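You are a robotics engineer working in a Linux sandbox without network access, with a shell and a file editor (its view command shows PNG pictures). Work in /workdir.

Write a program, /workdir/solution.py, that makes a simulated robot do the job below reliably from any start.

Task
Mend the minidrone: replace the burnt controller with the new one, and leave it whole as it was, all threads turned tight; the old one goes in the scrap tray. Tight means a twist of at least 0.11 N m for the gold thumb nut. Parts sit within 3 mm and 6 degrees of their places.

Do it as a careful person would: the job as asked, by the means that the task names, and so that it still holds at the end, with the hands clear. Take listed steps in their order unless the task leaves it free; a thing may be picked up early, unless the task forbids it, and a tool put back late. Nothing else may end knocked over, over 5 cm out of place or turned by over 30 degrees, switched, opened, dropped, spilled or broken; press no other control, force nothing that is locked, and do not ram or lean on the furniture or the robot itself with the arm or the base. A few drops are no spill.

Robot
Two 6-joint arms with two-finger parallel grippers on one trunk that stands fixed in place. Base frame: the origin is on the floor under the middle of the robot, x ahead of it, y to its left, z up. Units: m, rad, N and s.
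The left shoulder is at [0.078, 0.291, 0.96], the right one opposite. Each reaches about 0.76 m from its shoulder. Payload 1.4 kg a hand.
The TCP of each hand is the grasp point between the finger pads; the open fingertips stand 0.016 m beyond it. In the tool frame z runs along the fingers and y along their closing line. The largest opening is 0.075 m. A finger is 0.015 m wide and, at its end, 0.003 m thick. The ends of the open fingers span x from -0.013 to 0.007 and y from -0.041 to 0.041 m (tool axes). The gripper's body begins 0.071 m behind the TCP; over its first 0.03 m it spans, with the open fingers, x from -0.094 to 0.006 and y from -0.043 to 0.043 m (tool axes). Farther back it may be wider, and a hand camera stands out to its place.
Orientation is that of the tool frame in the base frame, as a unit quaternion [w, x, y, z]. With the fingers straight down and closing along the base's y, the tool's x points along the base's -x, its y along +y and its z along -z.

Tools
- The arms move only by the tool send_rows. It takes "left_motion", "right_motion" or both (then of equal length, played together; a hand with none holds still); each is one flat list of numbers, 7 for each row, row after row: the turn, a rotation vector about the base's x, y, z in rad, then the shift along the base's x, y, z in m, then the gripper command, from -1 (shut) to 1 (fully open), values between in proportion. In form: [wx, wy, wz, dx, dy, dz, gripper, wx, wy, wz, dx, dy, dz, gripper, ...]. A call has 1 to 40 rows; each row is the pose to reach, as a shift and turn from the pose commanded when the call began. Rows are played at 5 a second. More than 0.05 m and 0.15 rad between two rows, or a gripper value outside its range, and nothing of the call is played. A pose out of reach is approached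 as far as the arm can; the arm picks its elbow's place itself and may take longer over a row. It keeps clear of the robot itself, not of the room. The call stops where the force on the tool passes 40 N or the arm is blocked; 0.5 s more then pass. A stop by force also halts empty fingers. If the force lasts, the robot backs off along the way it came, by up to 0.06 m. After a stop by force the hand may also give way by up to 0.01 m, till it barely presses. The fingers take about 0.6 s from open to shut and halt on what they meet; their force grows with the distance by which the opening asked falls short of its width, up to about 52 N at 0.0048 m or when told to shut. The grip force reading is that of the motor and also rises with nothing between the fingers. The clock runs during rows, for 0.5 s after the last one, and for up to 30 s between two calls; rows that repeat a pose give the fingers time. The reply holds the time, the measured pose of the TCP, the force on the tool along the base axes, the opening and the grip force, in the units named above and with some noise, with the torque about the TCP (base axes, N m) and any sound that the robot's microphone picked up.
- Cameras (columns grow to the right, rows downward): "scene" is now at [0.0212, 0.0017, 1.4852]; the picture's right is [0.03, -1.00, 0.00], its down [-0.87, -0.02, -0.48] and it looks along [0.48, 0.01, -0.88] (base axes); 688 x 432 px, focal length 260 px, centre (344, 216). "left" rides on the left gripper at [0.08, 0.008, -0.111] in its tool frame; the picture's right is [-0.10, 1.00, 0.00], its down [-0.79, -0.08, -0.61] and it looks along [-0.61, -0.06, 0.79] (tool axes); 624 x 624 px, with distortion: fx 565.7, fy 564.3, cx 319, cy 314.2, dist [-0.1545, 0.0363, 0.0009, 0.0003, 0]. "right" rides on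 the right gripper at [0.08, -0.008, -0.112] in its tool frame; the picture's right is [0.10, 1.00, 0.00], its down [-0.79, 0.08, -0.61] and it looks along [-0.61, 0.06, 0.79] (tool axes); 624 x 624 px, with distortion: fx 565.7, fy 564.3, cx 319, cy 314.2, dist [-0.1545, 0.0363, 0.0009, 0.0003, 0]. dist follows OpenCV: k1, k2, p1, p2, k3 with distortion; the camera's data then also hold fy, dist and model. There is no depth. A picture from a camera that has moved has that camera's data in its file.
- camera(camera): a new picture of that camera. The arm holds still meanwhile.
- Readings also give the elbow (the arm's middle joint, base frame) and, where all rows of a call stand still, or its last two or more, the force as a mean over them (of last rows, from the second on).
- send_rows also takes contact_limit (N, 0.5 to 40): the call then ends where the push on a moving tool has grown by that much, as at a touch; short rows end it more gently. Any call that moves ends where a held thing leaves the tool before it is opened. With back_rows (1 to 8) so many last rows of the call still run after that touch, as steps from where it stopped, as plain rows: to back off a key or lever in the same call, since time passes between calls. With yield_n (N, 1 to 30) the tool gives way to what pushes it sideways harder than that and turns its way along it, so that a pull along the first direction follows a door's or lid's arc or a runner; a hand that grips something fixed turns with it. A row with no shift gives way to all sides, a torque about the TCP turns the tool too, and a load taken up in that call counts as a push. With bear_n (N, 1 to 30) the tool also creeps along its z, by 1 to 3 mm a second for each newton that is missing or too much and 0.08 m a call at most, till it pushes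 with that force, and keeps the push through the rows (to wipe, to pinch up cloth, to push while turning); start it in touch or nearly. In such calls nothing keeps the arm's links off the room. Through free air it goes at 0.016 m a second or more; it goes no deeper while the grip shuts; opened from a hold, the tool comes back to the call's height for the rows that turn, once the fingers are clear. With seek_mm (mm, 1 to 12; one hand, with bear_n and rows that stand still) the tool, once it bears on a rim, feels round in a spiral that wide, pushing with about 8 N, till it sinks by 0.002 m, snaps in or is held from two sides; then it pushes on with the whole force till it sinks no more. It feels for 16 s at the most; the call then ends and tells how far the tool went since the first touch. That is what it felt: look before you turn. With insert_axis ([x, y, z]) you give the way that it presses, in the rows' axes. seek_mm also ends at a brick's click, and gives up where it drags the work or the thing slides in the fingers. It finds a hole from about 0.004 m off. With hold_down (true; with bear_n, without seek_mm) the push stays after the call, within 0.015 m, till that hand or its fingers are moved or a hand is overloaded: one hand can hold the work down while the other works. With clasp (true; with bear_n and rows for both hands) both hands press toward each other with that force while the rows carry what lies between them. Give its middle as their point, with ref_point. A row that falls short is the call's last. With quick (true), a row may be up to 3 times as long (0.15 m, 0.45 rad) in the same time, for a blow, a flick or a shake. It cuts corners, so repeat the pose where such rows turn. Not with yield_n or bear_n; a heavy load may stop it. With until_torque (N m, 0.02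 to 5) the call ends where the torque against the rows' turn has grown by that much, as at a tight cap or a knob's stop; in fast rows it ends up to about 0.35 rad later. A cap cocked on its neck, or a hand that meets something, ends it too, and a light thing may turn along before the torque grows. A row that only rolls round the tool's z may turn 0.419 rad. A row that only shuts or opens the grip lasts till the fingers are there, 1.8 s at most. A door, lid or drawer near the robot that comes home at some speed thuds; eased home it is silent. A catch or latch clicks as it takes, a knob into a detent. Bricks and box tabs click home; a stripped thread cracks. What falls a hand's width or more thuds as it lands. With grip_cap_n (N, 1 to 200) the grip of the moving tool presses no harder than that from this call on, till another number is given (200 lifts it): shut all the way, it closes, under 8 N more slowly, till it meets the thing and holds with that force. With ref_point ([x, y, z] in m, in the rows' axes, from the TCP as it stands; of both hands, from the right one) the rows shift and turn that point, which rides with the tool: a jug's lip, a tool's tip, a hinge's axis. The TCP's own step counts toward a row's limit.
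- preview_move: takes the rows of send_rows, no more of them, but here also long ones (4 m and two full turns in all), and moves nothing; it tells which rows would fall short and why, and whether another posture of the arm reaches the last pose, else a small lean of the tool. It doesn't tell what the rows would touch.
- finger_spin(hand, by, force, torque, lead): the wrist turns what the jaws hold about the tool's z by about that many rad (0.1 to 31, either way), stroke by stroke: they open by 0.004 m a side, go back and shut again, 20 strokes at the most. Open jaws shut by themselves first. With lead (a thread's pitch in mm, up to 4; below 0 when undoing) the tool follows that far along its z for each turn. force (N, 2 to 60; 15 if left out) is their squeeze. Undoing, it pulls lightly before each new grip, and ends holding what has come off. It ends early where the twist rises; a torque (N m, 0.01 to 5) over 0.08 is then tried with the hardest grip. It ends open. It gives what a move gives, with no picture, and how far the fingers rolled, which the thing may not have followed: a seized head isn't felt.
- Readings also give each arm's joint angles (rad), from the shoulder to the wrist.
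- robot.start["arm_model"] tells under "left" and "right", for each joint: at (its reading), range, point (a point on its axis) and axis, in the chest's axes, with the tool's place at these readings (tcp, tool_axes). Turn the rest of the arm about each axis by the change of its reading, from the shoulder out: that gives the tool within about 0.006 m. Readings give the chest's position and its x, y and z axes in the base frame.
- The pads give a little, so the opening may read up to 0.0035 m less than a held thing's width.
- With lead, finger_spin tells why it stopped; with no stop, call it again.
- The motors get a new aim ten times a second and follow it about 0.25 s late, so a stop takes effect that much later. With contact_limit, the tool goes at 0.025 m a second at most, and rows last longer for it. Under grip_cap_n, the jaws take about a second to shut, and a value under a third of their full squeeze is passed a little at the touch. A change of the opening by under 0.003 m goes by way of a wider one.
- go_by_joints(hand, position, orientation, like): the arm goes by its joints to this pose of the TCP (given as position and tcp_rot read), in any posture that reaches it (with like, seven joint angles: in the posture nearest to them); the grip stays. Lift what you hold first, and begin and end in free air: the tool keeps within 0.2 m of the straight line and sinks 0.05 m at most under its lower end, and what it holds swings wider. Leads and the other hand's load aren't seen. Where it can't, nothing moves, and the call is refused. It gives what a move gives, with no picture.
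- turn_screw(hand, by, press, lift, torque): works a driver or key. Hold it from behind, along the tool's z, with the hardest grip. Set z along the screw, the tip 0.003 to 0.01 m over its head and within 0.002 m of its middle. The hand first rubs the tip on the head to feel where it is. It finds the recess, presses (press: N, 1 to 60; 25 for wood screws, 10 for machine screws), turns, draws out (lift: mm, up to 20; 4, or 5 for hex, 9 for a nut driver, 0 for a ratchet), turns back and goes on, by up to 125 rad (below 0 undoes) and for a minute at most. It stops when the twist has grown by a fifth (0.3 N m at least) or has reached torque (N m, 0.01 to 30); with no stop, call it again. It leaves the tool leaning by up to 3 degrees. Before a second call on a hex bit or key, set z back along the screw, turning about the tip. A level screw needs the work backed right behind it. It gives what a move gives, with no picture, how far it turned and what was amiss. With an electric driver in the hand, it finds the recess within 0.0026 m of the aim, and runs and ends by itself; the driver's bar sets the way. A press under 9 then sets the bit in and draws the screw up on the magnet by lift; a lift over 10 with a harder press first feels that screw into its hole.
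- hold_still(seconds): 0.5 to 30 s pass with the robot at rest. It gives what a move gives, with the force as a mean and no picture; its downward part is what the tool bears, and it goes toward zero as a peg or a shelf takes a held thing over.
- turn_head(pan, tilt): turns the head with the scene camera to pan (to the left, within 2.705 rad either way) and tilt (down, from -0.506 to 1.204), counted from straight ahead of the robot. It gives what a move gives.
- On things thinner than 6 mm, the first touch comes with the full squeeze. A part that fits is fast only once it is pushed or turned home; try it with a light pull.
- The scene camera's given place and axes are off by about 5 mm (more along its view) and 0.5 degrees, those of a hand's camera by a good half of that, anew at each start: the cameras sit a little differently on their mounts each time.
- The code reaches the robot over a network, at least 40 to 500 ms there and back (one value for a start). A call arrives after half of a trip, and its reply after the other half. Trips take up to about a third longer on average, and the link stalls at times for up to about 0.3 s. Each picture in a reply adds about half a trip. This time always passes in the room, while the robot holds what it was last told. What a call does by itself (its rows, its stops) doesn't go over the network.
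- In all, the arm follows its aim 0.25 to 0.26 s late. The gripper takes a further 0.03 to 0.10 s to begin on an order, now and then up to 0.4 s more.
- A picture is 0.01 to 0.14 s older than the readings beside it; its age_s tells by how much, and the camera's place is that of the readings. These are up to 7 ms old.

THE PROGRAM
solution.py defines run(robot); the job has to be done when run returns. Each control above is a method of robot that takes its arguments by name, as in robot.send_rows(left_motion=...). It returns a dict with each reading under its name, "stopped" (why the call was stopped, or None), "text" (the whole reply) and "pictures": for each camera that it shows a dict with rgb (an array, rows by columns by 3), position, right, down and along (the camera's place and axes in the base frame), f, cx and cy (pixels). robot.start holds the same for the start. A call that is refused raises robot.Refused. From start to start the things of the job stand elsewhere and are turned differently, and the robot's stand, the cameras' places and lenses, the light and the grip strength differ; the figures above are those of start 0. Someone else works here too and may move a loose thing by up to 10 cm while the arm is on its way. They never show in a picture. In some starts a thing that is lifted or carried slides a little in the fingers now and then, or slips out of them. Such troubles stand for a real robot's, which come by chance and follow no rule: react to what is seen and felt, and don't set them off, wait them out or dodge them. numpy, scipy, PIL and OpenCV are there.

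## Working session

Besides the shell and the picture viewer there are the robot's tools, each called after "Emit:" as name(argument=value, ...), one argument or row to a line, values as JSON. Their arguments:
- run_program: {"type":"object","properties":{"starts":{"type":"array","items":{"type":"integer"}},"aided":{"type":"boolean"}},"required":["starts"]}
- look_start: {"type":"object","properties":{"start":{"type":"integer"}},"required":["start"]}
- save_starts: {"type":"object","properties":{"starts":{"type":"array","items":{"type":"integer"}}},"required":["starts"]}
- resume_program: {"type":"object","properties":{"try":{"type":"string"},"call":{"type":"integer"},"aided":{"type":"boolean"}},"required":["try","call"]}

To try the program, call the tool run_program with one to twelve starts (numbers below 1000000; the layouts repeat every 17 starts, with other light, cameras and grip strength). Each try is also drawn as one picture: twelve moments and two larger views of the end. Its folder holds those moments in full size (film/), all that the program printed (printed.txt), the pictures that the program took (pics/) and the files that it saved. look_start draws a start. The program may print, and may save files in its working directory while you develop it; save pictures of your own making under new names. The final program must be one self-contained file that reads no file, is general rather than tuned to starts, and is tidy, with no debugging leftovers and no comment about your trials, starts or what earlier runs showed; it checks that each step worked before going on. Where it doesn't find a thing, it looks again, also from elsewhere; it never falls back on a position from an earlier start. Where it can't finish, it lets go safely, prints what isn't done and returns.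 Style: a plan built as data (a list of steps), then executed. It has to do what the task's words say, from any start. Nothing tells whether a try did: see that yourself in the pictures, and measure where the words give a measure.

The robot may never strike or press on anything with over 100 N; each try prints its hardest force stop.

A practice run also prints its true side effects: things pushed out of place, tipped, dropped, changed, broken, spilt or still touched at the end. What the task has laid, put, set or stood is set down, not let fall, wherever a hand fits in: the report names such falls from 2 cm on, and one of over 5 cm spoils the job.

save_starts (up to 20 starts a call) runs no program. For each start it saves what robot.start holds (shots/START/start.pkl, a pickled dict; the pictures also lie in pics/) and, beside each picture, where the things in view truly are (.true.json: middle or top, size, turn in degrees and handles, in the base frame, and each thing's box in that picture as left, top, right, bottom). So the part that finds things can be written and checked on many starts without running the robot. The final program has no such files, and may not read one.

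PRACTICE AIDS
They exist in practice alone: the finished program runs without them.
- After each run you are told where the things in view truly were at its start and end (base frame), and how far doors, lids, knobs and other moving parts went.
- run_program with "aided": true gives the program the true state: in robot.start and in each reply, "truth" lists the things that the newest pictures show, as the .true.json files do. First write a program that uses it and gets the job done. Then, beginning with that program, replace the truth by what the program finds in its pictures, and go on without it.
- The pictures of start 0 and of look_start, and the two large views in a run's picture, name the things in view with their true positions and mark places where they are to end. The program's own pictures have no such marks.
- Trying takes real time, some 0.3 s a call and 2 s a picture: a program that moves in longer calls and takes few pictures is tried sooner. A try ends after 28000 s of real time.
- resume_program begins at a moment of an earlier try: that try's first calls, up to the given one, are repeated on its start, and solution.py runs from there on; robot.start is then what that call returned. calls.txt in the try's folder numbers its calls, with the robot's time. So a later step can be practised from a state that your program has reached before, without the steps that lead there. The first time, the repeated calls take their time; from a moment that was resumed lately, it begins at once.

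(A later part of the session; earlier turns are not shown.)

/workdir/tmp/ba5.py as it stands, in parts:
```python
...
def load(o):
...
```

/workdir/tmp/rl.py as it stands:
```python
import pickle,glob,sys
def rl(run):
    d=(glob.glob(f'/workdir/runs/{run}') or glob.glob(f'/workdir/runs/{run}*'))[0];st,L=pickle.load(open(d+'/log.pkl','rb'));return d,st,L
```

Emit:
run_program(
  starts=[16,85,89,99,81,83,74,75,63,62,61,71],
  aided=true,
)

```text
start 16: the program ran to its end; ended at 1436 s after 594 calls; force stops 0; side effects: none; picture: runs/041_start16/film.png
truly, at the start (base frame, m): new controller middle [0.407, -0.141, 0.784], turned -49.0 degrees; purple flight board middle [0.484, 0.06, 0.82], turned -90.0 degrees; canopy plate middle [0.484, 0.06, 0.842], turned -90.0 degrees; gold thumb nut middle [0.484, 0.102, 0.844], turned -90.0 degrees; gold thumb nut middle [0.484, 0.018, 0.844], turned -90.0 degrees; burnt controller middle [0.484, 0.064, 0.811], turned -90.0 degrees; scrap tray top [0.471, 0.232, 0.784], turned 90.0 degrees; scrap tray middle [0.471, 0.232, 0.794], turned -90.0 degrees; minidrone frame middle [0.484, 0.06, 0.815], turned -90.0 degrees
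truly, at the end (base frame, m): new controller middle [0.484, 0.065, 0.811], turned -91.0 degrees; purple flight board middle [0.484, 0.061, 0.82], turned -91.0 degrees; canopy plate middle [0.484, 0.061, 0.842], turned -90.0 degrees; gold thumb nut middle [0.484, 0.103, 0.844], turned -90.0 degrees; gold thumb nut middle [0.484, 0.019, 0.844], turned -164.0 degrees; burnt controller middle [0.465, 0.233, 0.788], turned 1.0 degrees; scrap tray top [0.471, 0.232, 0.784], turned 90.0 degrees; scrap tray middle [0.471, 0.232, 0.794], turned -90.0 degrees; minidrone frame middle [0.484, 0.061, 0.815], turned -90.0 degrees; capacitor middle [0.671, -0.351, 0.79], turned -170.0 degrees
truly, parts that move: transmitter model wheel turns from 0 (shut) to 360 (open) degrees: -0 at the start, -0 to -0 on the way, -0 at the end; beeper switch turns from -16 (shut) to 16 (open) degrees: -16 at the start, -16 to -16 on the way, -16 at the end
Trouble: the new controller is not where it was.
1435.4 n=594 MENDED []

start 85: the program ran to its end; ended at 1133 s after 565 calls; force stops 0; side effects: none; picture: runs/041_start85/film.png
truly, at the start (base frame, m): new controller middle [0.442, -0.155, 0.784], turned -41.0 degrees; purple flight board middle [0.484, 0.06, 0.82], turned -90.0 degrees; canopy plate middle [0.484, 0.06, 0.842], turned -90.0 degrees; gold thumb nut middle [0.484, 0.102, 0.844], turned -90.0 degrees; gold thumb nut middle [0.484, 0.018, 0.844], turned -90.0 degrees; burnt controller middle [0.484, 0.064, 0.811], turned -90.0 degrees; scrap tray top [0.471, 0.232, 0.784], turned 90.0 degrees; scrap tray middle [0.471, 0.232, 0.794], turned -90.0 degrees; minidrone frame middle [0.484, 0.06, 0.815], turned -90.0 degrees
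truly, at the end (base frame, m): new controller middle [0.484, 0.064, 0.811], turned -90.0 degrees; purple flight board middle [0.484, 0.06, 0.82], turned -90.0 degrees; canopy plate middle [0.484, 0.06, 0.842], turned -91.0 degrees; gold thumb nut middle [0.484, 0.102, 0.844], turned -19.0 degrees; gold thumb nut middle [0.484, 0.018, 0.844], turned -69.0 degrees; burnt controller middle [0.469, 0.234, 0.788], turned 0.0 degrees; scrap tray top [0.471, 0.232, 0.784], turned 90.0 degrees; scrap tray middle [0.471, 0.232, 0.794], turned -90.0 degrees; minidrone frame middle [0.484, 0.06, 0.815], turned -91.0 degrees; capacitor middle [0.671, -0.351, 0.79], turned -170.0 degrees
truly, parts that move: transmitter model wheel turns from 0 (shut) to 360 (open) degrees: -0 at the start, -0 to -0 on the way, -0 at the end; beeper switch turns from -16 (shut) to 16 (open) degrees: -16 at the start, -16 to -16 on the way, -16 at the end
Trouble: the first nut is not where it was.
1132.7 n=565 MENDED []

start 89: the program ran to its end; ended at 1361 s after 638 calls; force stops 0; side effects: none; picture: runs/041_start89/film.png
truly, at the start (base frame, m): new controller middle [0.502, -0.144, 0.784], turned -99.0 degrees; purple flight board middle [0.534, 0.11, 0.82], turned -90.0 degrees; canopy plate middle [0.534, 0.11, 0.842], turned -90.0 degrees; gold thumb nut middle [0.534, 0.152, 0.844], turned -90.0 degrees; gold thumb nut middle [0.534, 0.068, 0.844], turned -90.0 degrees; burnt controller middle [0.534, 0.114, 0.811], turned -90.0 degrees; scrap tray top [0.521, 0.282, 0.784], turned 90.0 degrees; scrap tray middle [0.521, 0.282, 0.794], turned -90.0 degrees; minidrone frame middle [0.534, 0.11, 0.815], turned -90.0 degrees
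truly, at the end (base frame, m): new controller middle [0.534, 0.114, 0.811], turned -91.0 degrees; purple flight board middle [0.534, 0.11, 0.82], turned -91.0 degrees; canopy plate middle [0.534, 0.11, 0.842], turned -90.0 degrees; gold thumb nut middle [0.534, 0.152, 0.844], turned -143.0 degrees; gold thumb nut middle [0.534, 0.068, 0.844], turned -60.0 degrees; burnt controller middle [0.521, 0.282, 0.788], turned 0.0 degrees; scrap tray top [0.521, 0.282, 0.784], turned 90.0 degrees; scrap tray middle [0.521, 0.282, 0.794], turned -90.0 degrees; minidrone frame middle [0.534, 0.11, 0.815], turned -90.0 degrees
truly, parts that move: beeper switch turns from -16 (shut) to 16 (open) degrees: -16 at the start, -16 to -16 on the way, -16 at the end; transmitter model wheel turns from 0 (shut) to 360 (open) degrees: -0 at the start, -0 to -0 on the way, -0 at the end; roll stick turns from 0 (shut) to 22 (open) degrees: -0 at the start, -0 to -0 on the way, -0 at the end
1360.8 n=638 MENDED []

start 99: the program ran to its end; ended at 1688 s after 829 calls; force stops 0; side effects: none; picture: runs/041_start99/film.png
truly, at the start (base frame, m): new controller middle [0.505, -0.108, 0.784], turned 49.0 degrees; purple flight board middle [0.484, 0.06, 0.82], turned -90.0 degrees; canopy plate middle [0.484, 0.06, 0.842], turned -90.0 degrees; gold thumb nut middle [0.484, 0.102, 0.844], turned -90.0 degrees; gold thumb nut middle [0.484, 0.018, 0.844], turned -90.0 degrees; burnt controller middle [0.484, 0.064, 0.811], turned -90.0 degrees; scrap tray top [0.471, 0.232, 0.784], turned 90.0 degrees; minidrone frame middle [0.484, 0.06, 0.815], turned -90.0 degrees; scrap tray middle [0.471, 0.232, 0.794], turned -90.0 degrees
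truly, at the end (base frame, m): 
truly, parts that move: beeper switch turns from -16 (shut) to 16 (open) degrees: -16 at the start, -16 to -16 on the way, -16 at the end; transmitter model wheel turns from 0 (shut) to 360 (open) degrees: -0 at the start, -0 to -0 on the way, -0 at the end
Trouble: the first nut is not where it was.
Trouble: the first nut is not where it was.
Trouble: the first nut is not where it was.
Trouble: the first nut is not where it was.
Trouble: the first nut does not catch its thread.
Trouble: the first nut does not catch its thread.
Trouble: the first nut does not catch its thread.
Trouble: the first nut is not where it was.
1687.5 n=829 UNDONE [('start_on', 'first nut')]

start 81: the program ran to its end; ended at 938 s after 510 calls; force stops 0; side effects: none; picture: runs/041_start81/film.png
truly, at the start (base frame, m): new controller middle [0.306, -0.237, 0.784], turned 4.0 degrees; purple flight board middle [0.384, -0.09, 0.82], turned -90.0 degrees; canopy plate middle [0.384, -0.09, 0.842], turned -90.0 degrees; gold thumb nut middle [0.384, -0.048, 0.844], turned -90.0 degrees; gold thumb nut middle [0.384, -0.132, 0.844], turned -90.0 degrees; burnt controller middle [0.384, -0.086, 0.811], turned -90.0 degrees; scrap tray top [0.371, 0.082, 0.784], turned 90.0 degrees; minidrone frame middle [0.384, -0.09, 0.815], turned -90.0 degrees; scrap tray middle [0.371, 0.082, 0.794], turned -90.0 degrees; orange left-turning propeller middle [0.576, -0.25, 0.783], turned -171.0 degrees; orange right-turning propeller middle [0.561, -0.392, 0.783], turned -134.0 degrees; capacitor middle [0.571, -0.501, 0.79], turned -170.0 degrees
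truly, at the end (base frame, m): new controller middle [0.384, -0.087, 0.811], turned -90.0 degrees; purple flight board middle [0.384, -0.091, 0.82], turned -90.0 degrees; canopy plate middle [0.384, -0.09, 0.842], turned -90.0 degrees; gold thumb nut middle [0.384, -0.048, 0.844], turned -86.0 degrees; gold thumb nut middle [0.384, -0.132, 0.844], turned -52.0 degrees; burnt controller middle [0.379, 0.084, 0.788], turned -179.0 degrees; scrap tray top [0.371, 0.082, 0.784], turned 90.0 degrees; orange right-turning propeller middle [0.561, -0.392, 0.783], turned -134.0 degrees; minidrone frame middle [0.384, -0.09, 0.815], turned -91.0 degrees; scrap tray middle [0.371, 0.082, 0.794], turned -90.0 degrees; orange left-turning propeller middle [0.576, -0.25, 0.783], turned -171.0 degrees; purple battery plug middle [0.639, -0.501, 0.784], turned 96.0 degrees; battery lead middle [0.626, -0.561, 0.79]; battery lead middle [0.633, -0.561, 0.79]; purple standoff middle [0.655, -0.504, 0.783], turned 90.0 degrees; green left-turning propeller middle [0.665, -0.342, 0.783], turned 152.0 degrees
truly, parts that move: beeper switch turns from -16 (shut) to 16 (open) degrees: -16 at the start, -16 to -16 on the way, -16 at the end; arm switch turns from -16 (shut) to 16 (open) degrees: -16 at the start, -16 to -16 on the way, -16 at the end
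937.7 n=510 MENDED []

start 83: the program ran to its end; ended at 771 s after 329 calls; force stops 0; side effects: none; picture: runs/041_start83/film.png
truly, at the start (base frame, m): new controller middle [0.486, -0.058, 0.784], turned -153.0 degrees; purple flight board middle [0.434, 0.11, 0.82], turned -90.0 degrees; canopy plate middle [0.434, 0.11, 0.842], turned -90.0 degrees; gold thumb nut middle [0.434, 0.152, 0.844], turned -90.0 degrees; gold thumb nut middle [0.434, 0.068, 0.844], turned -90.0 degrees; burnt controller middle [0.434, 0.114, 0.811], turned -90.0 degrees; scrap tray top [0.421, 0.282, 0.784], turned 90.0 degrees; capacitor middle [0.621, -0.301, 0.79], turned -170.0 degrees; scrap tray middle [0.421, 0.282, 0.794], turned -90.0 degrees; orange right-turning propeller middle [0.611, -0.192, 0.783], turned -134.0 degrees; spare battery connector middle [0.663, -0.303, 0.784], turned 131.0 degrees; minidrone frame middle [0.434, 0.11, 0.815], turned -90.0 degrees; battery lead middle [0.676, -0.361, 0.79]; battery lead middle [0.683, -0.361, 0.79]; purple battery plug middle [0.689, -0.301, 0.784], turned 96.0 degrees; purple flight battery middle [0.67, -0.445, 0.795], turned -92.0 degrees
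truly, at the end (base frame, m): new controller middle [0.486, -0.058, 0.784], turned -153.0 degrees; purple flight board middle [0.548, 0.238, 0.784], turned -90.0 degrees; canopy plate middle [0.331, -0.053, 0.79], turned -90.0 degrees; gold thumb nut middle [0.328, 0.132, 0.789], turned -67.0 degrees; gold thumb nut middle [0.327, 0.085, 0.789], turned -88.0 degrees; burnt controller middle [0.435, 0.113, 0.811], turned -90.0 degrees; scrap tray top [0.421, 0.282, 0.784], turned 90.0 degrees; scrap tray middle [0.421, 0.282, 0.794], turned -90.0 degrees; minidrone frame middle [0.435, 0.11, 0.815], turned -90.0 degrees; capacitor middle [0.621, -0.301, 0.79], turned -170.0 degrees; purple flight battery middle [0.67, -0.445, 0.795], turned -92.0 degrees
truly, parts that move: transmitter model wheel turns from 0 (shut) to 360 (open) degrees: -0 at the start, -0 to -0 on the way, -0 at the end
Trouble: the arm stopped: stopped in row 12 (left hand): the held thing left the tool; the commanded pose is now the measured one.
Trouble: the burnt controller is not where it was.
Trouble: the burnt controller is not where it was.
Trouble: the burnt controller is not where it was.
Trouble: the burnt controller is not where it was.
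Trouble: the burnt controller is not where it was.
Trouble: the burnt controller is not where it was.
Trouble: the burnt controller is not where it was.
770.8 n=329 UNDONE [('scrap', 'burnt controller')]

start 74: the program ran to its end; ended at 1018 s after 539 calls; force stops 0; side effects: none; picture: runs/041_start74/film.png
truly, at the start (base frame, m): new controller middle [0.542, -0.291, 0.784], turned -11.0 degrees; purple flight board middle [0.484, -0.09, 0.82], turned -90.0 degrees; canopy plate middle [0.484, -0.09, 0.842], turned -90.0 degrees; gold thumb nut middle [0.484, -0.048, 0.844], turned -90.0 degrees; gold thumb nut middle [0.484, -0.132, 0.844], turned -90.0 degrees; burnt controller middle [0.484, -0.086, 0.811], turned -90.0 degrees; scrap tray top [0.471, 0.082, 0.784], turned 90.0 degrees; scrap tray middle [0.471, 0.082, 0.794], turned -90.0 degrees; minidrone frame middle [0.484, -0.09, 0.815], turned -90.0 degrees; orange left-turning propeller middle [0.676, -0.25, 0.783], turned -171.0 degrees
truly, at the end (base frame, m): new controller middle [0.484, -0.085, 0.811], turned -90.0 degrees; purple flight board middle [0.484, -0.089, 0.82], turned -90.0 degrees; canopy plate middle [0.484, -0.09, 0.842], turned -90.0 degrees; gold thumb nut middle [0.484, -0.048, 0.844], turned -20.0 degrees; gold thumb nut middle [0.484, -0.132, 0.844], turned -142.0 degrees; burnt controller middle [0.476, 0.089, 0.788], turned 180.0 degrees; scrap tray top [0.471, 0.082, 0.784], turned 90.0 degrees; minidrone frame middle [0.484, -0.09, 0.815], turned -90.0 degrees; scrap tray middle [0.471, 0.082, 0.794], turned -90.0 degrees; orange right-turning propeller middle [0.661, -0.392, 0.783], turned -134.0 degrees
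truly, parts that move: arm switch turns from -16 (shut) to 16 (open) degrees: -16 at the start, -16 to -16 on the way, -16 at the end; beeper switch turns from -16 (shut) to 16 (open) degrees: -16 at the start, -16 to -16 on the way, -16 at the end; transmitter model wheel turns from 0 (shut) to 360 (open) degrees: -0 at the start, -0 to -0 on the way, -0 at the end
1018.0 n=539 MENDED []

start 75: the program ran to its end; ended at 1255 s after 548 calls; force stops 0; side effects: none; picture: runs/041_start75/film.png
truly, at the start (base frame, m): new controller middle [0.391, -0.143, 0.784], turned 51.0 degrees; purple flight board middle [0.384, 0.01, 0.82], turned -90.0 degrees; canopy plate middle [0.384, 0.01, 0.842], turned -90.0 degrees; gold thumb nut middle [0.384, 0.052, 0.844], turned -90.0 degrees; gold thumb nut middle [0.384, -0.032, 0.844], turned -90.0 degrees; burnt controller middle [0.384, 0.014, 0.811], turned -90.0 degrees; scrap tray top [0.371, 0.182, 0.784], turned 90.0 degrees; scrap tray middle [0.371, 0.182, 0.794], turned -90.0 degrees; minidrone frame middle [0.384, 0.01, 0.815], turned -90.0 degrees; orange left-turning propeller middle [0.576, -0.15, 0.783], turned -171.0 degrees; orange right-turning propeller middle [0.561, -0.292, 0.783], turned -134.0 degrees; capacitor middle [0.571, -0.401, 0.79], turned -170.0 degrees
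truly, at the end (base frame, m): new controller middle [0.384, 0.014, 0.811], turned -91.0 degrees; purple flight board middle [0.384, 0.01, 0.82], turned -91.0 degrees; canopy plate middle [0.384, 0.01, 0.842], turned -90.0 degrees; gold thumb nut middle [0.384, 0.052, 0.844], turned -20.0 degrees; gold thumb nut middle [0.384, -0.032, 0.844], turned -41.0 degrees; burnt controller middle [0.364, 0.195, 0.788], turned -1.0 degrees; scrap tray top [0.371, 0.182, 0.784], turned 90.0 degrees; scrap tray middle [0.371, 0.182, 0.794], turned -90.0 degrees; capacitor middle [0.571, -0.401, 0.79], turned -170.0 degrees; orange right-turning propeller middle [0.561, -0.292, 0.783], turned -134.0 degrees; spare battery connector middle [0.613, -0.403, 0.784], turned 131.0 degrees; battery lead middle [0.626, -0.461, 0.79]; battery lead middle [0.634, -0.461, 0.79]; purple battery plug middle [0.639, -0.401, 0.784], turned 96.0 degrees; purple flight battery middle [0.62, -0.545, 0.795], turned -92.0 degrees; purple standoff middle [0.655, -0.404, 0.783], turned 90.0 degrees
truly, parts that move: transmitter model wheel turns from 0 (shut) to 360 (open) degrees: -0 at the start, -0 to -0 on the way, -0 at the end; beeper switch turns from -16 (shut) to 16 (open) degrees: -16 at the start, -16 to -16 on the way, -16 at the end
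Trouble: the arm stopped: stopped in row 11 (left hand): the held thing left the tool; the commanded pose is now the measured one.
1254.7 n=548 MENDED []

start 63: the program ran to its end; ended at 1315 s after 643 calls; force stops 0; side effects: none; picture: runs/041_start63/film.png
truly, at the start (base frame, m): new controller middle [0.404, -0.184, 0.784], turned -82.0 degrees; purple flight board middle [0.384, 0.06, 0.82], turned -90.0 degrees; canopy plate middle [0.384, 0.06, 0.842], turned -90.0 degrees; gold thumb nut middle [0.384, 0.102, 0.844], turned -90.0 degrees; gold thumb nut middle [0.384, 0.018, 0.844], turned -90.0 degrees; burnt controller middle [0.384, 0.064, 0.811], turned -90.0 degrees; scrap tray top [0.371, 0.232, 0.784], turned 90.0 degrees; scrap tray middle [0.371, 0.232, 0.794], turned -90.0 degrees; minidrone frame middle [0.384, 0.06, 0.815], turned -90.0 degrees; orange left-turning propeller middle [0.576, -0.1, 0.783], turned -171.0 degrees; orange right-turning propeller middle [0.561, -0.242, 0.783], turned -134.0 degrees
truly, at the end (base frame, m): new controller middle [0.385, 0.064, 0.811], turned -90.0 degrees; purple flight board middle [0.384, 0.06, 0.82], turned -90.0 degrees; canopy plate middle [0.385, 0.06, 0.842], turned -90.0 degrees; gold thumb nut middle [0.385, 0.102, 0.844], turned -5.0 degrees; gold thumb nut middle [0.384, 0.018, 0.844], turned 39.0 degrees; burnt controller middle [0.369, 0.231, 0.788], turned 0.0 degrees; scrap tray top [0.371, 0.232, 0.784], turned 90.0 degrees; scrap tray middle [0.371, 0.232, 0.794], turned -90.0 degrees; capacitor middle [0.571, -0.351, 0.79], turned -170.0 degrees; minidrone frame middle [0.384, 0.06, 0.815], turned -90.0 degrees; orange right-turning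 propeller middle [0.561, -0.242, 0.783], turned -134.0 degrees; spare battery connector middle [0.613, -0.353, 0.784], turned 131.0 degrees; battery lead middle [0.626, -0.411, 0.79]; purple flight battery middle [0.62, -0.495, 0.795], turned -92.0 degrees; battery lead middle [0.633, -0.411, 0.79]; purple battery plug middle [0.639, -0.351, 0.784], turned 96.0 degrees
truly, parts that move: transmitter model wheel turns from 0 (shut) to 360 (open) degrees: -0 at the start, -0 to -0 on the way, -0 at the end; beeper switch turns from -16 (shut) to 16 (open) degrees: -16 at the start, -16 to -16 on the way, -16 at the end
Trouble: the arm stopped: stopped in row 8 (left hand): the held thing left the tool; the commanded pose is now the measured one.
Trouble: the arm stopped: stopped in row 9 (left hand): the held thing left the tool; the commanded pose is now the measured one.
Trouble: the first nut has slipped out.
Trouble: the arm stopped: stopped in row 8 (left hand): the held thing left the tool; the commanded pose is now the measured one.
Trouble: the arm stopped: stopped in row 9 (left hand): the held thing left the tool; the commanded pose is now the measured one.
Trouble: the arm stopped: stopped in row 9 (left hand): the held thing left the tool; the commanded pose is now the measured one.
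Trouble: the arm stopped: stopped in row 10 (left hand): the held thing left the tool; the commanded pose is now the measured one.
1314.4 n=643 MENDED []

start 62: the program ran to its end; ended at 1056 s after 561 calls; force stops 0; side effects: none; picture: runs/041_start62/film.png
truly, at the start (base frame, m): new controller middle [0.364, -0.166, 0.784], turned -28.0 degrees; purple flight board middle [0.434, 0.01, 0.82], turned -90.0 degrees; canopy plate middle [0.434, 0.01, 0.842], turned -90.0 degrees; gold thumb nut middle [0.434, 0.052, 0.844], turned -90.0 degrees; gold thumb nut middle [0.434, -0.032, 0.844], turned -90.0 degrees; burnt controller middle [0.434, 0.014, 0.811], turned -90.0 degrees; scrap tray top [0.421, 0.182, 0.784], turned 90.0 degrees; scrap tray middle [0.421, 0.182, 0.794], turned -90.0 degrees; minidrone frame middle [0.434, 0.01, 0.815], turned -90.0 degrees; capacitor middle [0.621, -0.401, 0.79], turned -170.0 degrees
truly, at the end (base frame, m): new controller middle [0.434, 0.014, 0.811], turned -91.0 degrees; purple flight board middle [0.434, 0.01, 0.82], turned -91.0 degrees; canopy plate middle [0.434, 0.01, 0.842], turned -90.0 degrees; gold thumb nut middle [0.434, 0.052, 0.844], turned -23.0 degrees; gold thumb nut middle [0.434, -0.032, 0.844], turned -88.0 degrees; burnt controller middle [0.417, 0.184, 0.788], turned 0.0 degrees; scrap tray top [0.421, 0.182, 0.784], turned 90.0 degrees; scrap tray middle [0.421, 0.182, 0.794], turned -90.0 degrees; capacitor middle [0.621, -0.401, 0.79], turned -170.0 degrees; orange right-turning propeller middle [0.611, -0.292, 0.783], turned -134.0 degrees; spare battery connector middle [0.663, -0.403, 0.784], turned 131.0 degrees; battery lead middle [0.676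, -0.461, 0.79]; battery lead middle [0.684, -0.461, 0.79]; purple battery plug middle [0.689, -0.401, 0.784], turned 96.0 degrees
truly, parts that move: transmitter model wheel turns from 0 (shut) to 360 (open) degrees: -0 at the start, -0 to -0 on the way, -0 at the end; beeper switch turns from -16 (shut) to 16 (open) degrees: -16 at the start, -16 to -16 on the way, -16 at the end
Trouble: the arm stopped: stopped in row 9 (left hand): the held thing left the tool; the commanded pose is now the measured one.
1056.0 n=561 MENDED []

start 61: the program ran to its end; ended at 1452 s after 704 calls; force stops 0; side effects: none; picture: runs/041_start61/film.png
truly, at the start (base frame, m): new controller middle [0.451, -0.248, 0.784], turned 17.0 degrees; purple flight board middle [0.434, -0.04, 0.82], turned -90.0 degrees; canopy plate middle [0.434, -0.04, 0.842], turned -90.0 degrees; gold thumb nut middle [0.434, 0.002, 0.844], turned -90.0 degrees; gold thumb nut middle [0.434, -0.082, 0.844], turned -90.0 degrees; burnt controller middle [0.434, -0.036, 0.811], turned -90.0 degrees; scrap tray top [0.421, 0.132, 0.784], turned 90.0 degrees; minidrone frame middle [0.434, -0.04, 0.815], turned -90.0 degrees; scrap tray middle [0.421, 0.132, 0.794], turned -90.0 degrees; orange left-turning propeller middle [0.626, -0.2, 0.783], turned -171.0 degrees
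truly, at the end (base frame, m): new controller middle [0.433, -0.036, 0.811], turned -90.0 degrees; purple flight board middle [0.433, -0.04, 0.82], turned -90.0 degrees; canopy plate middle [0.434, -0.04, 0.842], turned -90.0 degrees; gold thumb nut middle [0.434, 0.002, 0.844], turned -86.0 degrees; gold thumb nut middle [0.434, -0.082, 0.844], turned -22.0 degrees; burnt controller middle [0.42, 0.131, 0.788], turned 0.0 degrees; scrap tray top [0.421, 0.132, 0.784], turned 90.0 degrees; scrap tray middle [0.421, 0.132, 0.794], turned -90.0 degrees; orange right-turning propeller middle [0.611, -0.342, 0.783], turned -134.0 degrees; minidrone frame middle [0.434, -0.04, 0.815], turned -90.0 degrees
truly, parts that move: beeper switch turns from -16 (shut) to 16 (open) degrees: -16 at the start, -16 to -16 on the way, -16 at the end; roll stick turns from 0 (shut) to 22 (open) degrees: -0 at the start, -0 to -0 on the way, -0 at the end; transmitter model wheel turns from 0 (shut) to 360 (open) degrees: -0 at the start, -0 to -0 on the way, -0 at the end
Trouble: the arm stopped: stopped in row 9 (right hand): the held thing left the tool; the commanded pose is now the measured one.
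Trouble: the first nut has slipped out.
Trouble: the arm stopped: stopped in row 9 (right hand): the held thing left the tool; the commanded pose is now the measured one.
Trouble: the arm stopped: stopped in row 10 (right hand): the held thing left the tool; the commanded pose is now the measured one.
Trouble: the arm stopped: stopped in row 9 (right hand): the held thing left the tool; the commanded pose is now the measured one.
1452.1 n=704 MENDED []

start 71: the program ran to its end; ended at 1045 s after 570 calls; force stops 0; side effects: none; picture: runs/041_start71/film.png
truly, at the start (base frame, m): new controller middle [0.435, -0.183, 0.784], turned 127.0 degrees; purple flight board middle [0.434, -0.04, 0.82], turned -90.0 degrees; canopy plate middle [0.434, -0.04, 0.842], turned -90.0 degrees; gold thumb nut middle [0.434, 0.002, 0.844], turned -90.0 degrees; gold thumb nut middle [0.434, -0.082, 0.844], turned -90.0 degrees; burnt controller middle [0.434, -0.036, 0.811], turned -90.0 degrees; scrap tray top [0.421, 0.132, 0.784], turned 90.0 degrees; scrap tray middle [0.421, 0.132, 0.794], turned -90.0 degrees; minidrone frame middle [0.434, -0.04, 0.815], turned -90.0 degrees; capacitor middle [0.621, -0.451, 0.79], turned -170.0 degrees
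truly, at the end (base frame, m): new controller middle [0.434, -0.036, 0.811], turned -91.0 degrees; purple flight board middle [0.434, -0.04, 0.82], turned -91.0 degrees; canopy plate middle [0.434, -0.04, 0.842], turned -90.0 degrees; gold thumb nut middle [0.434, 0.002, 0.844], turned -75.0 degrees; gold thumb nut middle [0.434, -0.082, 0.844], turned -45.0 degrees; burnt controller middle [0.414, 0.133, 0.788], turned 0.0 degrees; scrap tray top [0.421, 0.132, 0.784], turned 90.0 degrees; scrap tray middle [0.421, 0.132, 0.794], turned -90.0 degrees; orange right-turning propeller middle [0.611, -0.342, 0.783], turned -134.0 degrees; minidrone frame middle [0.434, -0.04, 0.815], turned -90.0 degrees; spare battery connector middle [0.663, -0.453, 0.784], turned 131.0 degrees
truly, parts that move: beeper switch turns from -16 (shut) to 16 (open) degrees: -16 at the start, -16 to -16 on the way, -16 at the end; transmitter model wheel turns from 0 (shut) to 360 (open) degrees: -0 at the start, -0 to -0 on the way, -0 at the end
1045.3 n=570 MENDED []
```

```bash
cd /workdir && awk '/===== scrap/{f=1} f' runs/041_start83/trace.txt | cut -c1-200 | head -90
```

```text
431.6 n=187 ===== scrap burnt controller
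437.2 n=189 find scrap tray False 0.65
437.2 n=189    look scrap tray scr:72/110 jump [ 0.5 -0.1 -0.1]
437.2 n=189 route burnt controller left [-13. 175.   4.] 1.58 -1.57
442.5 n=191    look jig jig:100/100 fra:195/266 bur:112/127 jump [1.2 2.2 1.9]
446.5 n=193    look jig jig:90/90 fra:135/216 bur:102/124 jump [-0.1 -0.5 -0.7]
446.5 n=193 servo [ 1.3 -2.1  0.3 -5.1 -0.7 -3.2]
450.4 n=195    look jig jig:90/90 fra:148/223 bur:108/124 jump [ 0.2 -0.4  0. ]
450.4 n=195 servo [ 0.4 -0.2  0.8 -1.3  0.2 -1.1]
454.7 n=198 lowered 1.0
454.7 n=199    look jig jig:79/79 fra:139/215 bur:106/123 jump [-0.1 -0.7  0.1]
454.7 n=199 straddle [-0.3  0.2  1.1  1.2  4.2 -0.4]
456.6 n=200 gap 0.043
459.7 n=201 STOPPED stopped in row 12 (left hand): the held thing left the tool; the commanded pose is now the measured one
461.0 n=202 TROUBLE the arm stopped: stopped in row 12 (left hand): the held thing left the tool; the commanded pose is now the measured one play:621 < move:647 < pick:1316 < fetch:1336 < scrap:1591 <
461.0 n=202    truth [('new co', [52.0, -168.0, 4.0], -153.0, 0), ('burnt ', [-1.0, 4.0, 31.0], -90.0, 0)]
468.7 n=206    look jig jig:135/138 fra:206/334 jump [-1.2 -1.6 -1.6]
468.7 n=206 way round [ 5. -0.  1. 53.]
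468.7 n=206 on drone 0.481 True [ 6.2 -4.  17.5] 0.062
481.7 n=208 find scrap tray False 0.67
481.7 n=208    look scrap tray scr:74/110 jump [-0.6 -0.7  0.4]
481.7 n=208 route burnt controller left [-13. 173.   4.] 1.58 -1.59
487.0 n=210    look jig jig:92/92 fra:168/254 bur:15/135 jump [ 0.4  0.4 -0.3]
491.1 n=212    look jig jig:79/80 fra:141/222 bur:10/126 jump [ 0.3 -0.3 -0.1]
491.1 n=212 servo [  4.2   1.4   8.3   6.9 -17.6   5.2]
494.9 n=214    look jig jig:80/80 fra:145/223 bur:9/120 jump [-0.  -0.2  0.1]
494.9 n=214 servo [  4.3   1.3   8.2   5.3 -17.4   7.2]
498.9 n=216    look jig jig:80/80 fra:136/216 bur:11/125 jump [-0.  -0.1  0.2]
498.9 n=216 servo [  4.4  -0.2   8.2  -5.6 -15.3   0.2]
502.8 n=218    look jig jig:80/80 fra:141/221 bur:9/108 jump [-0.   0.1  0.1]
502.8 n=218 servo [  4.3  -0.2   8.2  -0.4 -18.9   7.2]
506.6 n=220    look jig jig:81/81 fra:132/225 bur:9/103 jump [ 0.2 -0.1  0.1]
506.6 n=220 servo [  4.5  -0.3   8.1 -10.8 -14.7   2.6]
506.6 n=220 TROUBLE the burnt controller is not where it was check_place:1022 < straddle:1287 < pick:1313 < fetch:1336 < scrap:1591 < take_step:1681
506.6 n=220    truth [('new co', [52.0, -168.0, 4.0], -153.0, 0), ('burnt ', [-1.0, 4.0, 32.0], -90.0, 0)]
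515.3 n=224    look jig jig:141/142 fra:195/320 jump [ 0.6 -0.3  0.2]
515.3 n=224 way round [67.  5. -0. -0.]
515.3 n=224 on drone 0.455 True [ 6.  -4.5 17.8] 0.062
523.5 n=226 find scrap tray False 0.72
523.5 n=226    look scrap tray scr:72/100 jump [-1.5  0.4 -0.6]
523.5 n=226 route burnt controller left [-13. 173.   4.] 1.57 -1.59
528.9 n=228    look jig jig:83/86 fra:148/254 bur:8/109 jump [ 0.8  0.6 -0.2]
533.0 n=230    look jig jig:50/50 fra:138/216 bur:7/60 jump [-0.3 -0.8 -0.8]
533.0 n=230 servo [ -9.9  -1.5 -16.7   0.6  38.2 -14. ]
536.8 n=232    look jig jig:64/66 fra:144/222 bur:4/60 jump [0.1 0.4 0.1]
536.8 n=232 servo [ -6.6  -0.  -11.1   1.9  25.   -5.6]
540.7 n=234    look jig jig:70/74 fra:128/218 bur:12/100 jump [-1.2 -1.9 -0.1]
540.7 n=234 servo [-3.2 -1.4 -4.8  0.6  6.2 -2.1]
544.6 n=236    look jig jig:74/76 fra:134/223 bur:10/97 jump [0.7 1.2 0.3]
544.6 n=236 servo [-2.4  0.9 -2.9  0.3  5.6 -1.2]
548.5 n=238    look jig jig:78/79 fra:129/220 bur:11/96 jump [-0.5 -0.9 -0.2]
548.5 n=238 servo [-1.8 -1.2 -2.5  4.6  6.7 -4.9]
548.5 n=238 TROUBLE the burnt controller is not where it was check_place:1022 < straddle:1287 < pick:1313 < fetch:1336 < scrap:1591 < take_step:1681
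548.5 n=238    truth [('new co', [52.0, -168.0, 4.0], -153.0, 0), ('burnt ', [1.0, 3.0, 31.0], -90.0, 0)]
557.4 n=242    look jig jig:133/134 fra:195/333 jump [-1.2 -1.7 -1.7]
557.4 n=242 way round [72.  3. -4.  0.]
557.4 n=242 on drone 0.51 True [ 6.  -4.1 19.3] 0.054
569.2 n=244 find scrap tray False 0.72
569.2 n=244    look scrap tray scr:79/110 jump [-0.5  0.8 -0.1]
569.2 n=244 route burnt controller left [-13. 173.   4.] 1.58 -1.6
574.5 n=246    look jig jig:92/92 fra:151/239 bur:13/105 jump [ 0.   0.5 -0.5]
578.5 n=248    look jig jig:68/70 fra:141/199 bur:6/109 jump [ 0.2 -0.3  0.3]
578.5 n=248 servo [  5.9   0.9   6.4  -8.1 -10.5   8.5]
582.3 n=250    look jig jig:68/70 fra:140/196 bur:12/111 jump [ 0.3 -0.   0. ]
582.3 n=250 servo [  6.    0.6   6.4 -12.9 -15.1   6.6]
586.2 n=252    look jig jig:68/70 fra:139/202 bur:7/111 jump [0.  0.5 0.3]
586.2 n=252 servo [  5.7   0.9   6.5  -8.9 -18.2  12.3]
590.2 n=254    look jig jig:71/72 fra:130/190 bur:9/111 jump [ 0.2 -0.1  0. ]
590.2 n=254 servo [  5.6   0.4   6.6  -6.8 -22.7  -0. ]
594.1 n=256    look jig jig:71/72 fra:132/201 bur:10/111 jump [-0.   0.   0.2]
594.1 n=256 servo [  5.5   0.2   6.6  -5.1 -22.5   3.9]
594.1 n=256 TROUBLE the burnt controller is not where it was check_place:1022 < straddle:1287 < pick:1313 < fetch:1336 < scrap:1591 < take_step:1681
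594.1 n=256    truth [('new co', [52.0, -168.0, 4.0], -153.0, 0), ('burnt ', [1.0, 3.0, 32.0], -90.0, 0)]
603.0 n=260    look jig jig:137/142 fra:196/320 jump [0.5 0.1 0.9]
603.0 n=260 way round [65.  3. -2. -0.]
603.0 n=260 on drone 0.491 True [ 5.9 -4.7 18.6] 0.057
613.7 n=262 find scrap tray False 0.72
613.7 n=262    look scrap tray scr:70/97 jump [ 0.1 -0.6  0.2]
613.7 n=262 route burnt controller left [-14. 173.   4.] 1.57 -1.58
619.0 n=264    look jig jig:90/90 fra:156/258 bur:20/125 jump [ 0.4  0.5 -0.3]
623.0 n=266    look jig jig:54/54 fra:125/225 bur:7/87 jump [-0.5 -1.  -0.7]
623.0 n=266 servo [-11.4  -2.  -14.2  15.9  41.9 -17.7]
627.0 n=268    look jig jig:68/68 fra:130/228 bur:9/127 jump [0.1 0.  0.2]
627.0 n=268 servo [-7.6  0.1 -9.1  9.2 19.5 -5.7]
630.8 n=270    look jig jig:75/76 fra:121/209 bur:6/127 jump [-0.1 -0.2 -0.2]
630.8 n=270 servo [-4.9  0.6 -4.6  6.3 14.6 -5. ]
634.7 n=272    look jig jig:78/78 fra:124/205 bur:20/124 jump [0.  0.1 0.3]
634.7 n=272 servo [-2.6 -0.2 -2.6  3.5  6.5 -4.8]
638.5 n=274    look jig jig:78/78 fra:125/207 bur:28/128 jump [-0.  -0.1 -0.1]
638.5 n=274 servo [ -0.9   0.   -3.8  20.2 -14.2 -25.4]
```

```bash
cd /workdir && awk '/===== fit canopy/{f=1} f' runs/041_start99/trace.txt | grep -v " press " | cut -c1-190 | head -130
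```

```text
790.4 n=338 ===== fit canopy
795.0 n=340 find canopy False 0.92
795.0 n=340    look canopy can:144/158 jump [-0.2  0.6  1.7]
795.0 n=340 route canopy left [-0. -0. 52.] 0.0 -1.58
799.0 n=342    look canopy can:135/147 jump [-0.3 -0.1  1. ]
803.5 n=344    look canopy can:140/152 jump [0.1 0.1 0.4]
803.5 n=344 servo [  0.3  -1.1   3.1 -10.2  -1.    1.3]
809.7 n=347 lowered -0.3
809.7 n=348    look canopy can:123/137 jump [ 0.1 -0.  -0. ]
809.7 n=348 straddle [ 1.  -0.6 -0.3 -0.8  3.2  2.5]
812.3 n=349 gap 0.015
819.4 n=352    look jig jig:94/94 fra:141/178 new:4/11 fli:0/0 can:109/120 jump [ 0.7 -0.9  1.2]
824.2 n=354    look jig jig:98/98 fra:150/195 new:18/18 fli:22/22 can:114/120 jump [ 0.6  2.  -0.4]
824.2 n=354 servo [-1.4  2.6 -1.4  4.7  9.3  6.2]
828.8 n=356    look jig jig:98/98 fra:146/196 new:0/0 fli:0/0 can:107/120 jump [-0.2 -0.2  0. ]
828.8 n=356 servo [ 0.4  0.3  1.7 -1.5 -6.2 -1.7]
837.3 n=362    look jig jig:94/94 fra:136/191 new:16/18 fli:17/17 can:96/110 jump [-0.2 -0.7  0.2]
837.3 n=362 offered [-0.3  0.5 -0. ]
842.2 n=365    look jig jig:98/98 fra:113/146 new:17/19 fli:21/22 can:129/143 jump [-0.5  1.1 -1.1]
842.2 n=365 seated [-0.4  0.5 -0.  -2.5  2.7  0.5] 0.902
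842.2 n=365 ===== start_on first nut
847.8 n=367 find first nut False 0.94
847.8 n=367    look first nut fir:65/70 jump [-0.  -0.  -1.7]
847.8 n=367 route first nut left [ -0. -42.  54.] -0.96 0.01
851.8 n=369 weak look 60 [[ 9.5279 70.    ]]
851.8 n=369 weak look 90 [[13.6349 70.    ]]
851.8 n=369 weak look 0 [[ 8.6021 70.    ]]
851.8 n=369 TROUBLE the first nut is not where it was look:997 < straddle:1284 < pick:1313 < fetch:1336 < catch_thread:1466 < run_on:1486 < start_on:1639 < take_step:1681
851.8 n=369    truth [('gold t', [-112.0, 31.0, 9.0], 23.0, 0), ('gold t', [-119.0, -103.0, 9.0], -34.0, 180)]
859.7 n=373 find first nut False 0.18
859.7 n=373 find first nut [-21.8 -65.3] 0.64
859.7 n=373    look first nut fir:44/70 jump [ 0.  -0.   6.5]
859.7 n=373 route first nut left [ -0. -42.  54.] -0.96 0.01
863.8 n=375 weak look 60 [[22.6026 70.    ]]
863.8 n=375 weak look 90 [[22.6026 70.    ]]
863.8 n=375    look first nut fir:41/70 jump [-0.  -0.   5.8]
868.7 n=377    look first nut fir:37/70 jump [-0.  -0.   0.4]
868.7 n=377 servo [-1.1 -0.7 -0.6  5.2  2.3  1.5]
874.6 n=380 lowered 0.6
874.6 n=381 weak look 20 [[12.9659 62.    ]]
874.6 n=381 weak look 90 [[14.1845 70.    ]]
874.6 n=381 weak look 0 [[28.0551 70.    ]]
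874.6 n=381 TROUBLE the first nut is not where it was look:997 < straddle:1289 < pick:1313 < fetch:1336 < catch_thread:1466 < run_on:1486 < start_on:1639 < take_step:1681
874.6 n=381    truth [('gold t', [-112.0, 31.0, 9.0], 23.0, 0), ('gold t', [-119.0, -103.0, 9.0], -34.0, 180)]
883.9 n=385 find first nut False 0.35
883.9 n=385 find first nut [-6.9  1.8] 0.35
883.9 n=385 find first nut [-93.9 -99.5] 0.13
888.0 n=387 find first nut False 0.33
888.0 n=387 find first nut [7.3 1.8] 0.34
888.0 n=387 find first nut [-54.7  28.7] 0.21
893.1 n=389 find first nut False 0.61
893.1 n=389    look first nut fir:42/70 jump [-0.   0.   1.5]
893.1 n=389 route first nut left [ -0. -42.  54.] -0.96 0.02
897.8 n=391 weak look 60 [[19.3543 70.    ]]
897.8 n=391 weak look 90 [[19.3543 70.    ]]
897.8 n=391    look first nut fir:40/70 jump [-0.  -0.   0.2]
903.0 n=393    look first nut fir:38/70 jump [-0.  -0.   0.1]
903.0 n=393 servo [ 0.3 -0.3 -0.6  0.8  4.  -1.6]
908.8 n=396 lowered -0.7
908.8 n=397 weak look 20 [[16.1448 70.    ]]
908.8 n=397 weak look 90 [[14.0406 70.    ]]
908.8 n=397 weak look 0 [[27.9635 70.    ]]
908.8 n=397 TROUBLE the first nut is not where it was look:997 < straddle:1289 < pick:1313 < fetch:1336 < catch_thread:1466 < run_on:1486 < start_on:1639 < take_step:1681
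908.8 n=397    truth [('gold t', [-112.0, 31.0, 9.0], 23.0, 0), ('gold t', [-119.0, -103.0, 9.0], -34.0, 180)]
917.8 n=401 find first nut False 0.32
917.8 n=401 find first nut [-6.1  1.8] 0.61
917.8 n=401    look first nut fir:43/70 jump [-0.  -0.   0.1]
917.8 n=401 route first nut left [ -0. -42.  54.] -0.96 0.02
921.8 n=403 weak look 60 [[24.0699 70.    ]]
921.8 n=403 weak look 90 [[24.0699 70.    ]]
921.8 n=403 weak look 0 [[19.7973 70.    ]]
921.8 n=403 TROUBLE the first nut is not where it was look:997 < straddle:1284 < pick:1313 < fetch:1336 < catch_thread:1466 < run_on:1486 < start_on:1639 < take_step:1681
921.8 n=403    truth [('gold t', [-112.0, 31.0, 9.0], 23.0, 0), ('gold t', [-119.0, -103.0, 9.0], -34.0, 180)]
929.4 n=407 find first nut False 0.32
929.4 n=407 find first nut [-4.2  2. ] 0.32
929.4 n=407 find first nut [ -92.8 -100.7] 0.15
929.4 n=407 find first nut [-65.8 106.6] 0.1
933.6 n=409 find first nut False 0.56
933.6 n=409    look first nut fir:39/70 jump [-0.  -0.   1.3]
933.6 n=409 route first nut left [ -0. -42.  54.] -0.18 -0.76
939.3 n=411 weak look 60 [[22.6873 70.    ]]
939.3 n=411 weak look 90 [[22.6873 70.    ]]
939.3 n=411    look first nut fir:41/70 jump [-0.   0.   1.1]
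944.3 n=413    look first nut fir:40/70 jump [-0.   0.  -0.7]
944.3 n=413 servo [ 0.7  0.7 -1.7 -0.5  1.   2.2]
950.1 n=416 lowered 0.1
950.1 n=417    look first nut fir:40/70 jump [-0.   0.   0.3]
950.1 n=417 straddle [-0.1 -0.2  0.4 -0.6  1.5 -0.8]
952.5 n=418 gap 0.019
959.2 n=421    look jig jig:60/60 fra:54/102 new:12/22 fli:47/64 can:107/134 fir:20/46 jump [ 0.3 -0.5  0.4]
959.2 n=421 refit first nut 0.445 0.497 [  3.3  -1.    5.3 -18.7 -34.5  -1.7]
959.2 n=421 refit first nut 0.445 0.497 [  3.3  -1.    5.3 -18.7 -34.5  -1.7]
964.2 n=423    look jig jig:52/52 fra:62/131 new:22/31 fli:54/65 can:98/121 fir:24/45 jump [ 0.8  1.6 -0.5]
964.2 n=423 servo [ 0.3  2.  -0.2  1.4  1.   6.2]
968.6 n=425    look jig jig:52/54 fra:55/122 new:22/31 fli:53/65 can:97/122 fir:22/46 jump [-0.1  0.2  0.4]
968.6 n=425 refit first nut 0.493 0.281 [   6.2    0.2    2.9  -37.7 -301.7   13. ]
968.6 n=425 servo [ 0.3  0.   1.5 -1.  -0.7 -3.8]
975.6 n=430    look jig jig:20/21 fra:61/142 new:21/32 fli:53/65 can:67/105 fir:19/45 jump [ 0.3  0.7 -0.1]
975.6 n=430 refit first nut 0.424 0.346 [  1.2  -0.9   4.4  18.2 142.9  -1.4]
975.6 n=430 offered [-0.3  0.4 -0.6]
980.2 n=433    look jig jig:64/64 fra:83/102 new:13/16 fli:43/52 can:67/91 fir:18/46 jump [-0.2  0.1 -0.6]
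980.2 n=433 refit first nut 0.413 0.341 [ -1.    0.6   5.3 172.4 117.8   0.2]
987.1 n=438    look jig jig:64/64 fra:80/102 new:14/15 fli:41/52 can:63/90 fir:18/46 jump [ 0.2  0.8 -0.9]
987.1 n=438 refit first nut 0.399 0.355 [ -1.    0.7   5.2 172.  117.2   0.8]
987.1 n=438 pulled -3.2 lift 3.0 gain 2.2
992.1 n=440    look jig jig:60/62 fra:52/116 new:21/30 fli:52/66 can:105/132 fir:19/45 jump [0.4 0.2 0.1]
992.1 n=440 refit first nut 0.428 0.455 [ -0.5   0.1   0.5  -1.9 -10.3   6. ]
992.1 n=440 refit first nut 0.428 0.455 [ -0.5   0.1   0.5  -1.9 -10.3   6. ]
997.0 n=442    look jig jig:52/52 fra:56/125 new:22/32 fli:56/65 can:89/117 fir:19/46 jump [-0.5 -0.2  0. ]
997.0 n=442 refit first nut 0.434 0.314 [   6.1   -1.2    2.4  -41.1 -282.9    7.2]
997.0 n=442 servo [-1.4 -0.2  0.5 -0.8  0.4 -4. ]
1001.7 n=444    look jig jig:52/52 fra:56/124 new:22/32 fli:56/65 can:95/119 fir:21/45 jump [ 0.4  0.1 -0.1]
1001.7 n=444 refit first nut 0.48 0.333 [   5.4   -0.9    2.8  -46.9 -302.3    6.5]
1001.7 n=444 servo [-0.   0.4 -0.1 -0.8 -2.2  0.5]
1008.6 n=449    look jig jig:24/24 fra:56/130 new:21/32 fli:57/66 can:76/108 fir:22/46 jump [-0.2  0.1  0.2]
1008.6 n=449 refit first nut 0.479 0.286 [  1.2  -0.4   4.3  33.6 139.5   4.2]
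1008.6 n=449 offered [ 0.2 -0.3  0.7]
1013.4 n=452    look jig jig:60/62 fra:76/106 new:10/12 fli:35/44 can:71/98 fir:19/46 jump [-0.2  0.2 -0.4]
1013.4 n=452 refit first nut 0.423 0.346 [ -0.9   0.9   5.  175.5 110.6  -0.7]
1018.7 n=456    look jig jig:59/60 fra:77/106 new:8/11 fli:31/37 can:75/99 fir:19/46 jump [ 0.2  0.6 -1.3]
1018.7 n=456 refit first nut 0.424 0.344 [ -0.9   0.9   5.  175.9 113.8   0.1]
1018.7 n=456 pulled 3.7 lift 2.9 gain 1.7
1021.1 n=458    look jig jig:58/58 fra:80/106 new:9/12 fli:34/39 can:72/99 fir:18/45 jump [ 0.2  0.4 -1.4]
1021.1 n=458 refit first nut 0.411 0.369 [ -0.9   0.8   5.  175.4 118.1   0.5]
1021.1 n=458 pulled 4.2 lift 3.3 gain 2.1
1026.0 n=460    look jig jig:59/60 fra:46/102 new:15/23 fli:51/66 can:104/133 fir:19/45 jump [ 0.4 -0.3  0. ]
1026.0 n=460 refit first nut 0.427 0.341 [ -0.7  -0.1   5.4  45.5 252.6   4.4]
1026.0 n=460 refit first nut 0.427 0.341 [ -0.7  -0.1   5.4  45.5 252.6   4.4]
1030.7 n=462    look jig jig:50/50 fra:55/120 new:22/31 fli:57/65 can:91/117 fir:22/46 jump [-0.7  0.  -0.5]
1030.7 n=462 refit first nut 0.479 0.274 [  1.   -0.6   4.2  21.  145.2  -1.7]
```

```bash
cd /workdir && grep -l "on drone" runs/*/trace.txt | tr '\n' ' '; echo; grep -h "on drone" runs/03[6-9]*/trace.txt runs/04*/trace.txt | wc -l; for f in runs/03[6-9]*/trace.txt runs/04*/trace.txt; do grep -H "on drone" $f | awk -F'[/:]' '{print $2, $4}' | cut -c1-110; done | awk '!s[$1 $3]++' | head -60
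```

```text
runs/033_start38/trace.txt runs/034_start34/trace.txt runs/035_start34/trace.txt runs/036_start45/trace.txt runs/038_start100/trace.txt runs/039_start82/trace.txt runs/041_start83/trace.txt 
29
036_start45 356.0 n=144 on drone 0.247 True [ 36.  -21.8  49.7] 0.032
036_start45 360.1 n=146 on drone 0.357 True [-29.2 -48.1  12.9] 0.018
036_start45 365.6 n=148 on drone 0.247 True [51.1 45.1 46.5] 0.013
038_start100 375.3 n=169 on drone 0.44 True [11.4 -6.1 50.2] 0.099
038_start100 384.6 n=171 on drone 0.435 True [10.5  4.3 47.9] 0.087
038_start100 393.1 n=173 on drone 0.484 True [ 1.2 -9.1 46.3] 0.082
039_start82 473.3 n=202 on drone 0.572 True [ 1.4  0.7 50.4] 0.02
041_start83 468.7 n=206 on drone 0.481 True [ 6.2 -4.  17.5] 0.062
041_start83 515.3 n=224 on drone 0.455 True [ 6.  -4.5 17.8] 0.062
041_start83 557.4 n=242 on drone 0.51 True [ 6.  -4.1 19.3] 0.054
041_start83 603.0 n=260 on drone 0.491 True [ 5.9 -4.7 18.6] 0.057
041_start83 647.6 n=278 on drone 0.503 True [ 5.7 -3.1 19.4] 0.06
041_start83 688.4 n=296 on drone 0.493 True [ 6.1 -4.5 18.7] 0.048
041_start83 731.3 n=312 on drone 0.5 True [ 6.1 -4.  19.2] 0.053
```

```bash
cd /workdir && cat > tmp/p3.py <<'EOF'
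"""which runs had a tipped part"""
exec(open('/workdir/tmp/rl.py').read())
import collections,numpy as np
tot=0
for d in sorted(glob.glob('/workdir/runs/0*')):
    try: st,L=pickle.load(open(d+'/log.pkl','rb'))
    except Exception: continue
    seen=collections.OrderedDict();any_=False
    for e in L:
        if e['kind']=='call':
            for t in e['o'].get('truth') or []:
                any_=True
                if t.get('tilt',0)>60 and any(k in t['name'] for k in('nut','controller','board','canopy')): seen.setdefault((t['name'],int(round(t['tilt']/45)*45)),[]).append(e['n'])
    if any_ and len(L)>600: tot+=1
    if seen: print(d.split('/')[-1],{k:(v[0],v[-1]) for k,v in seen.items()})
print(tot)
EOF
python3 tmp/p3.py
```

```text
032_start38 {('gold thumb nut', 90): (526, 716)}
033_start38 {('gold thumb nut', 90): (531, 1098)}
035_start34 {('canopy plate', 180): (525, 815)}
041_start99 {('gold thumb nut', 180): (368, 815)}
65
```

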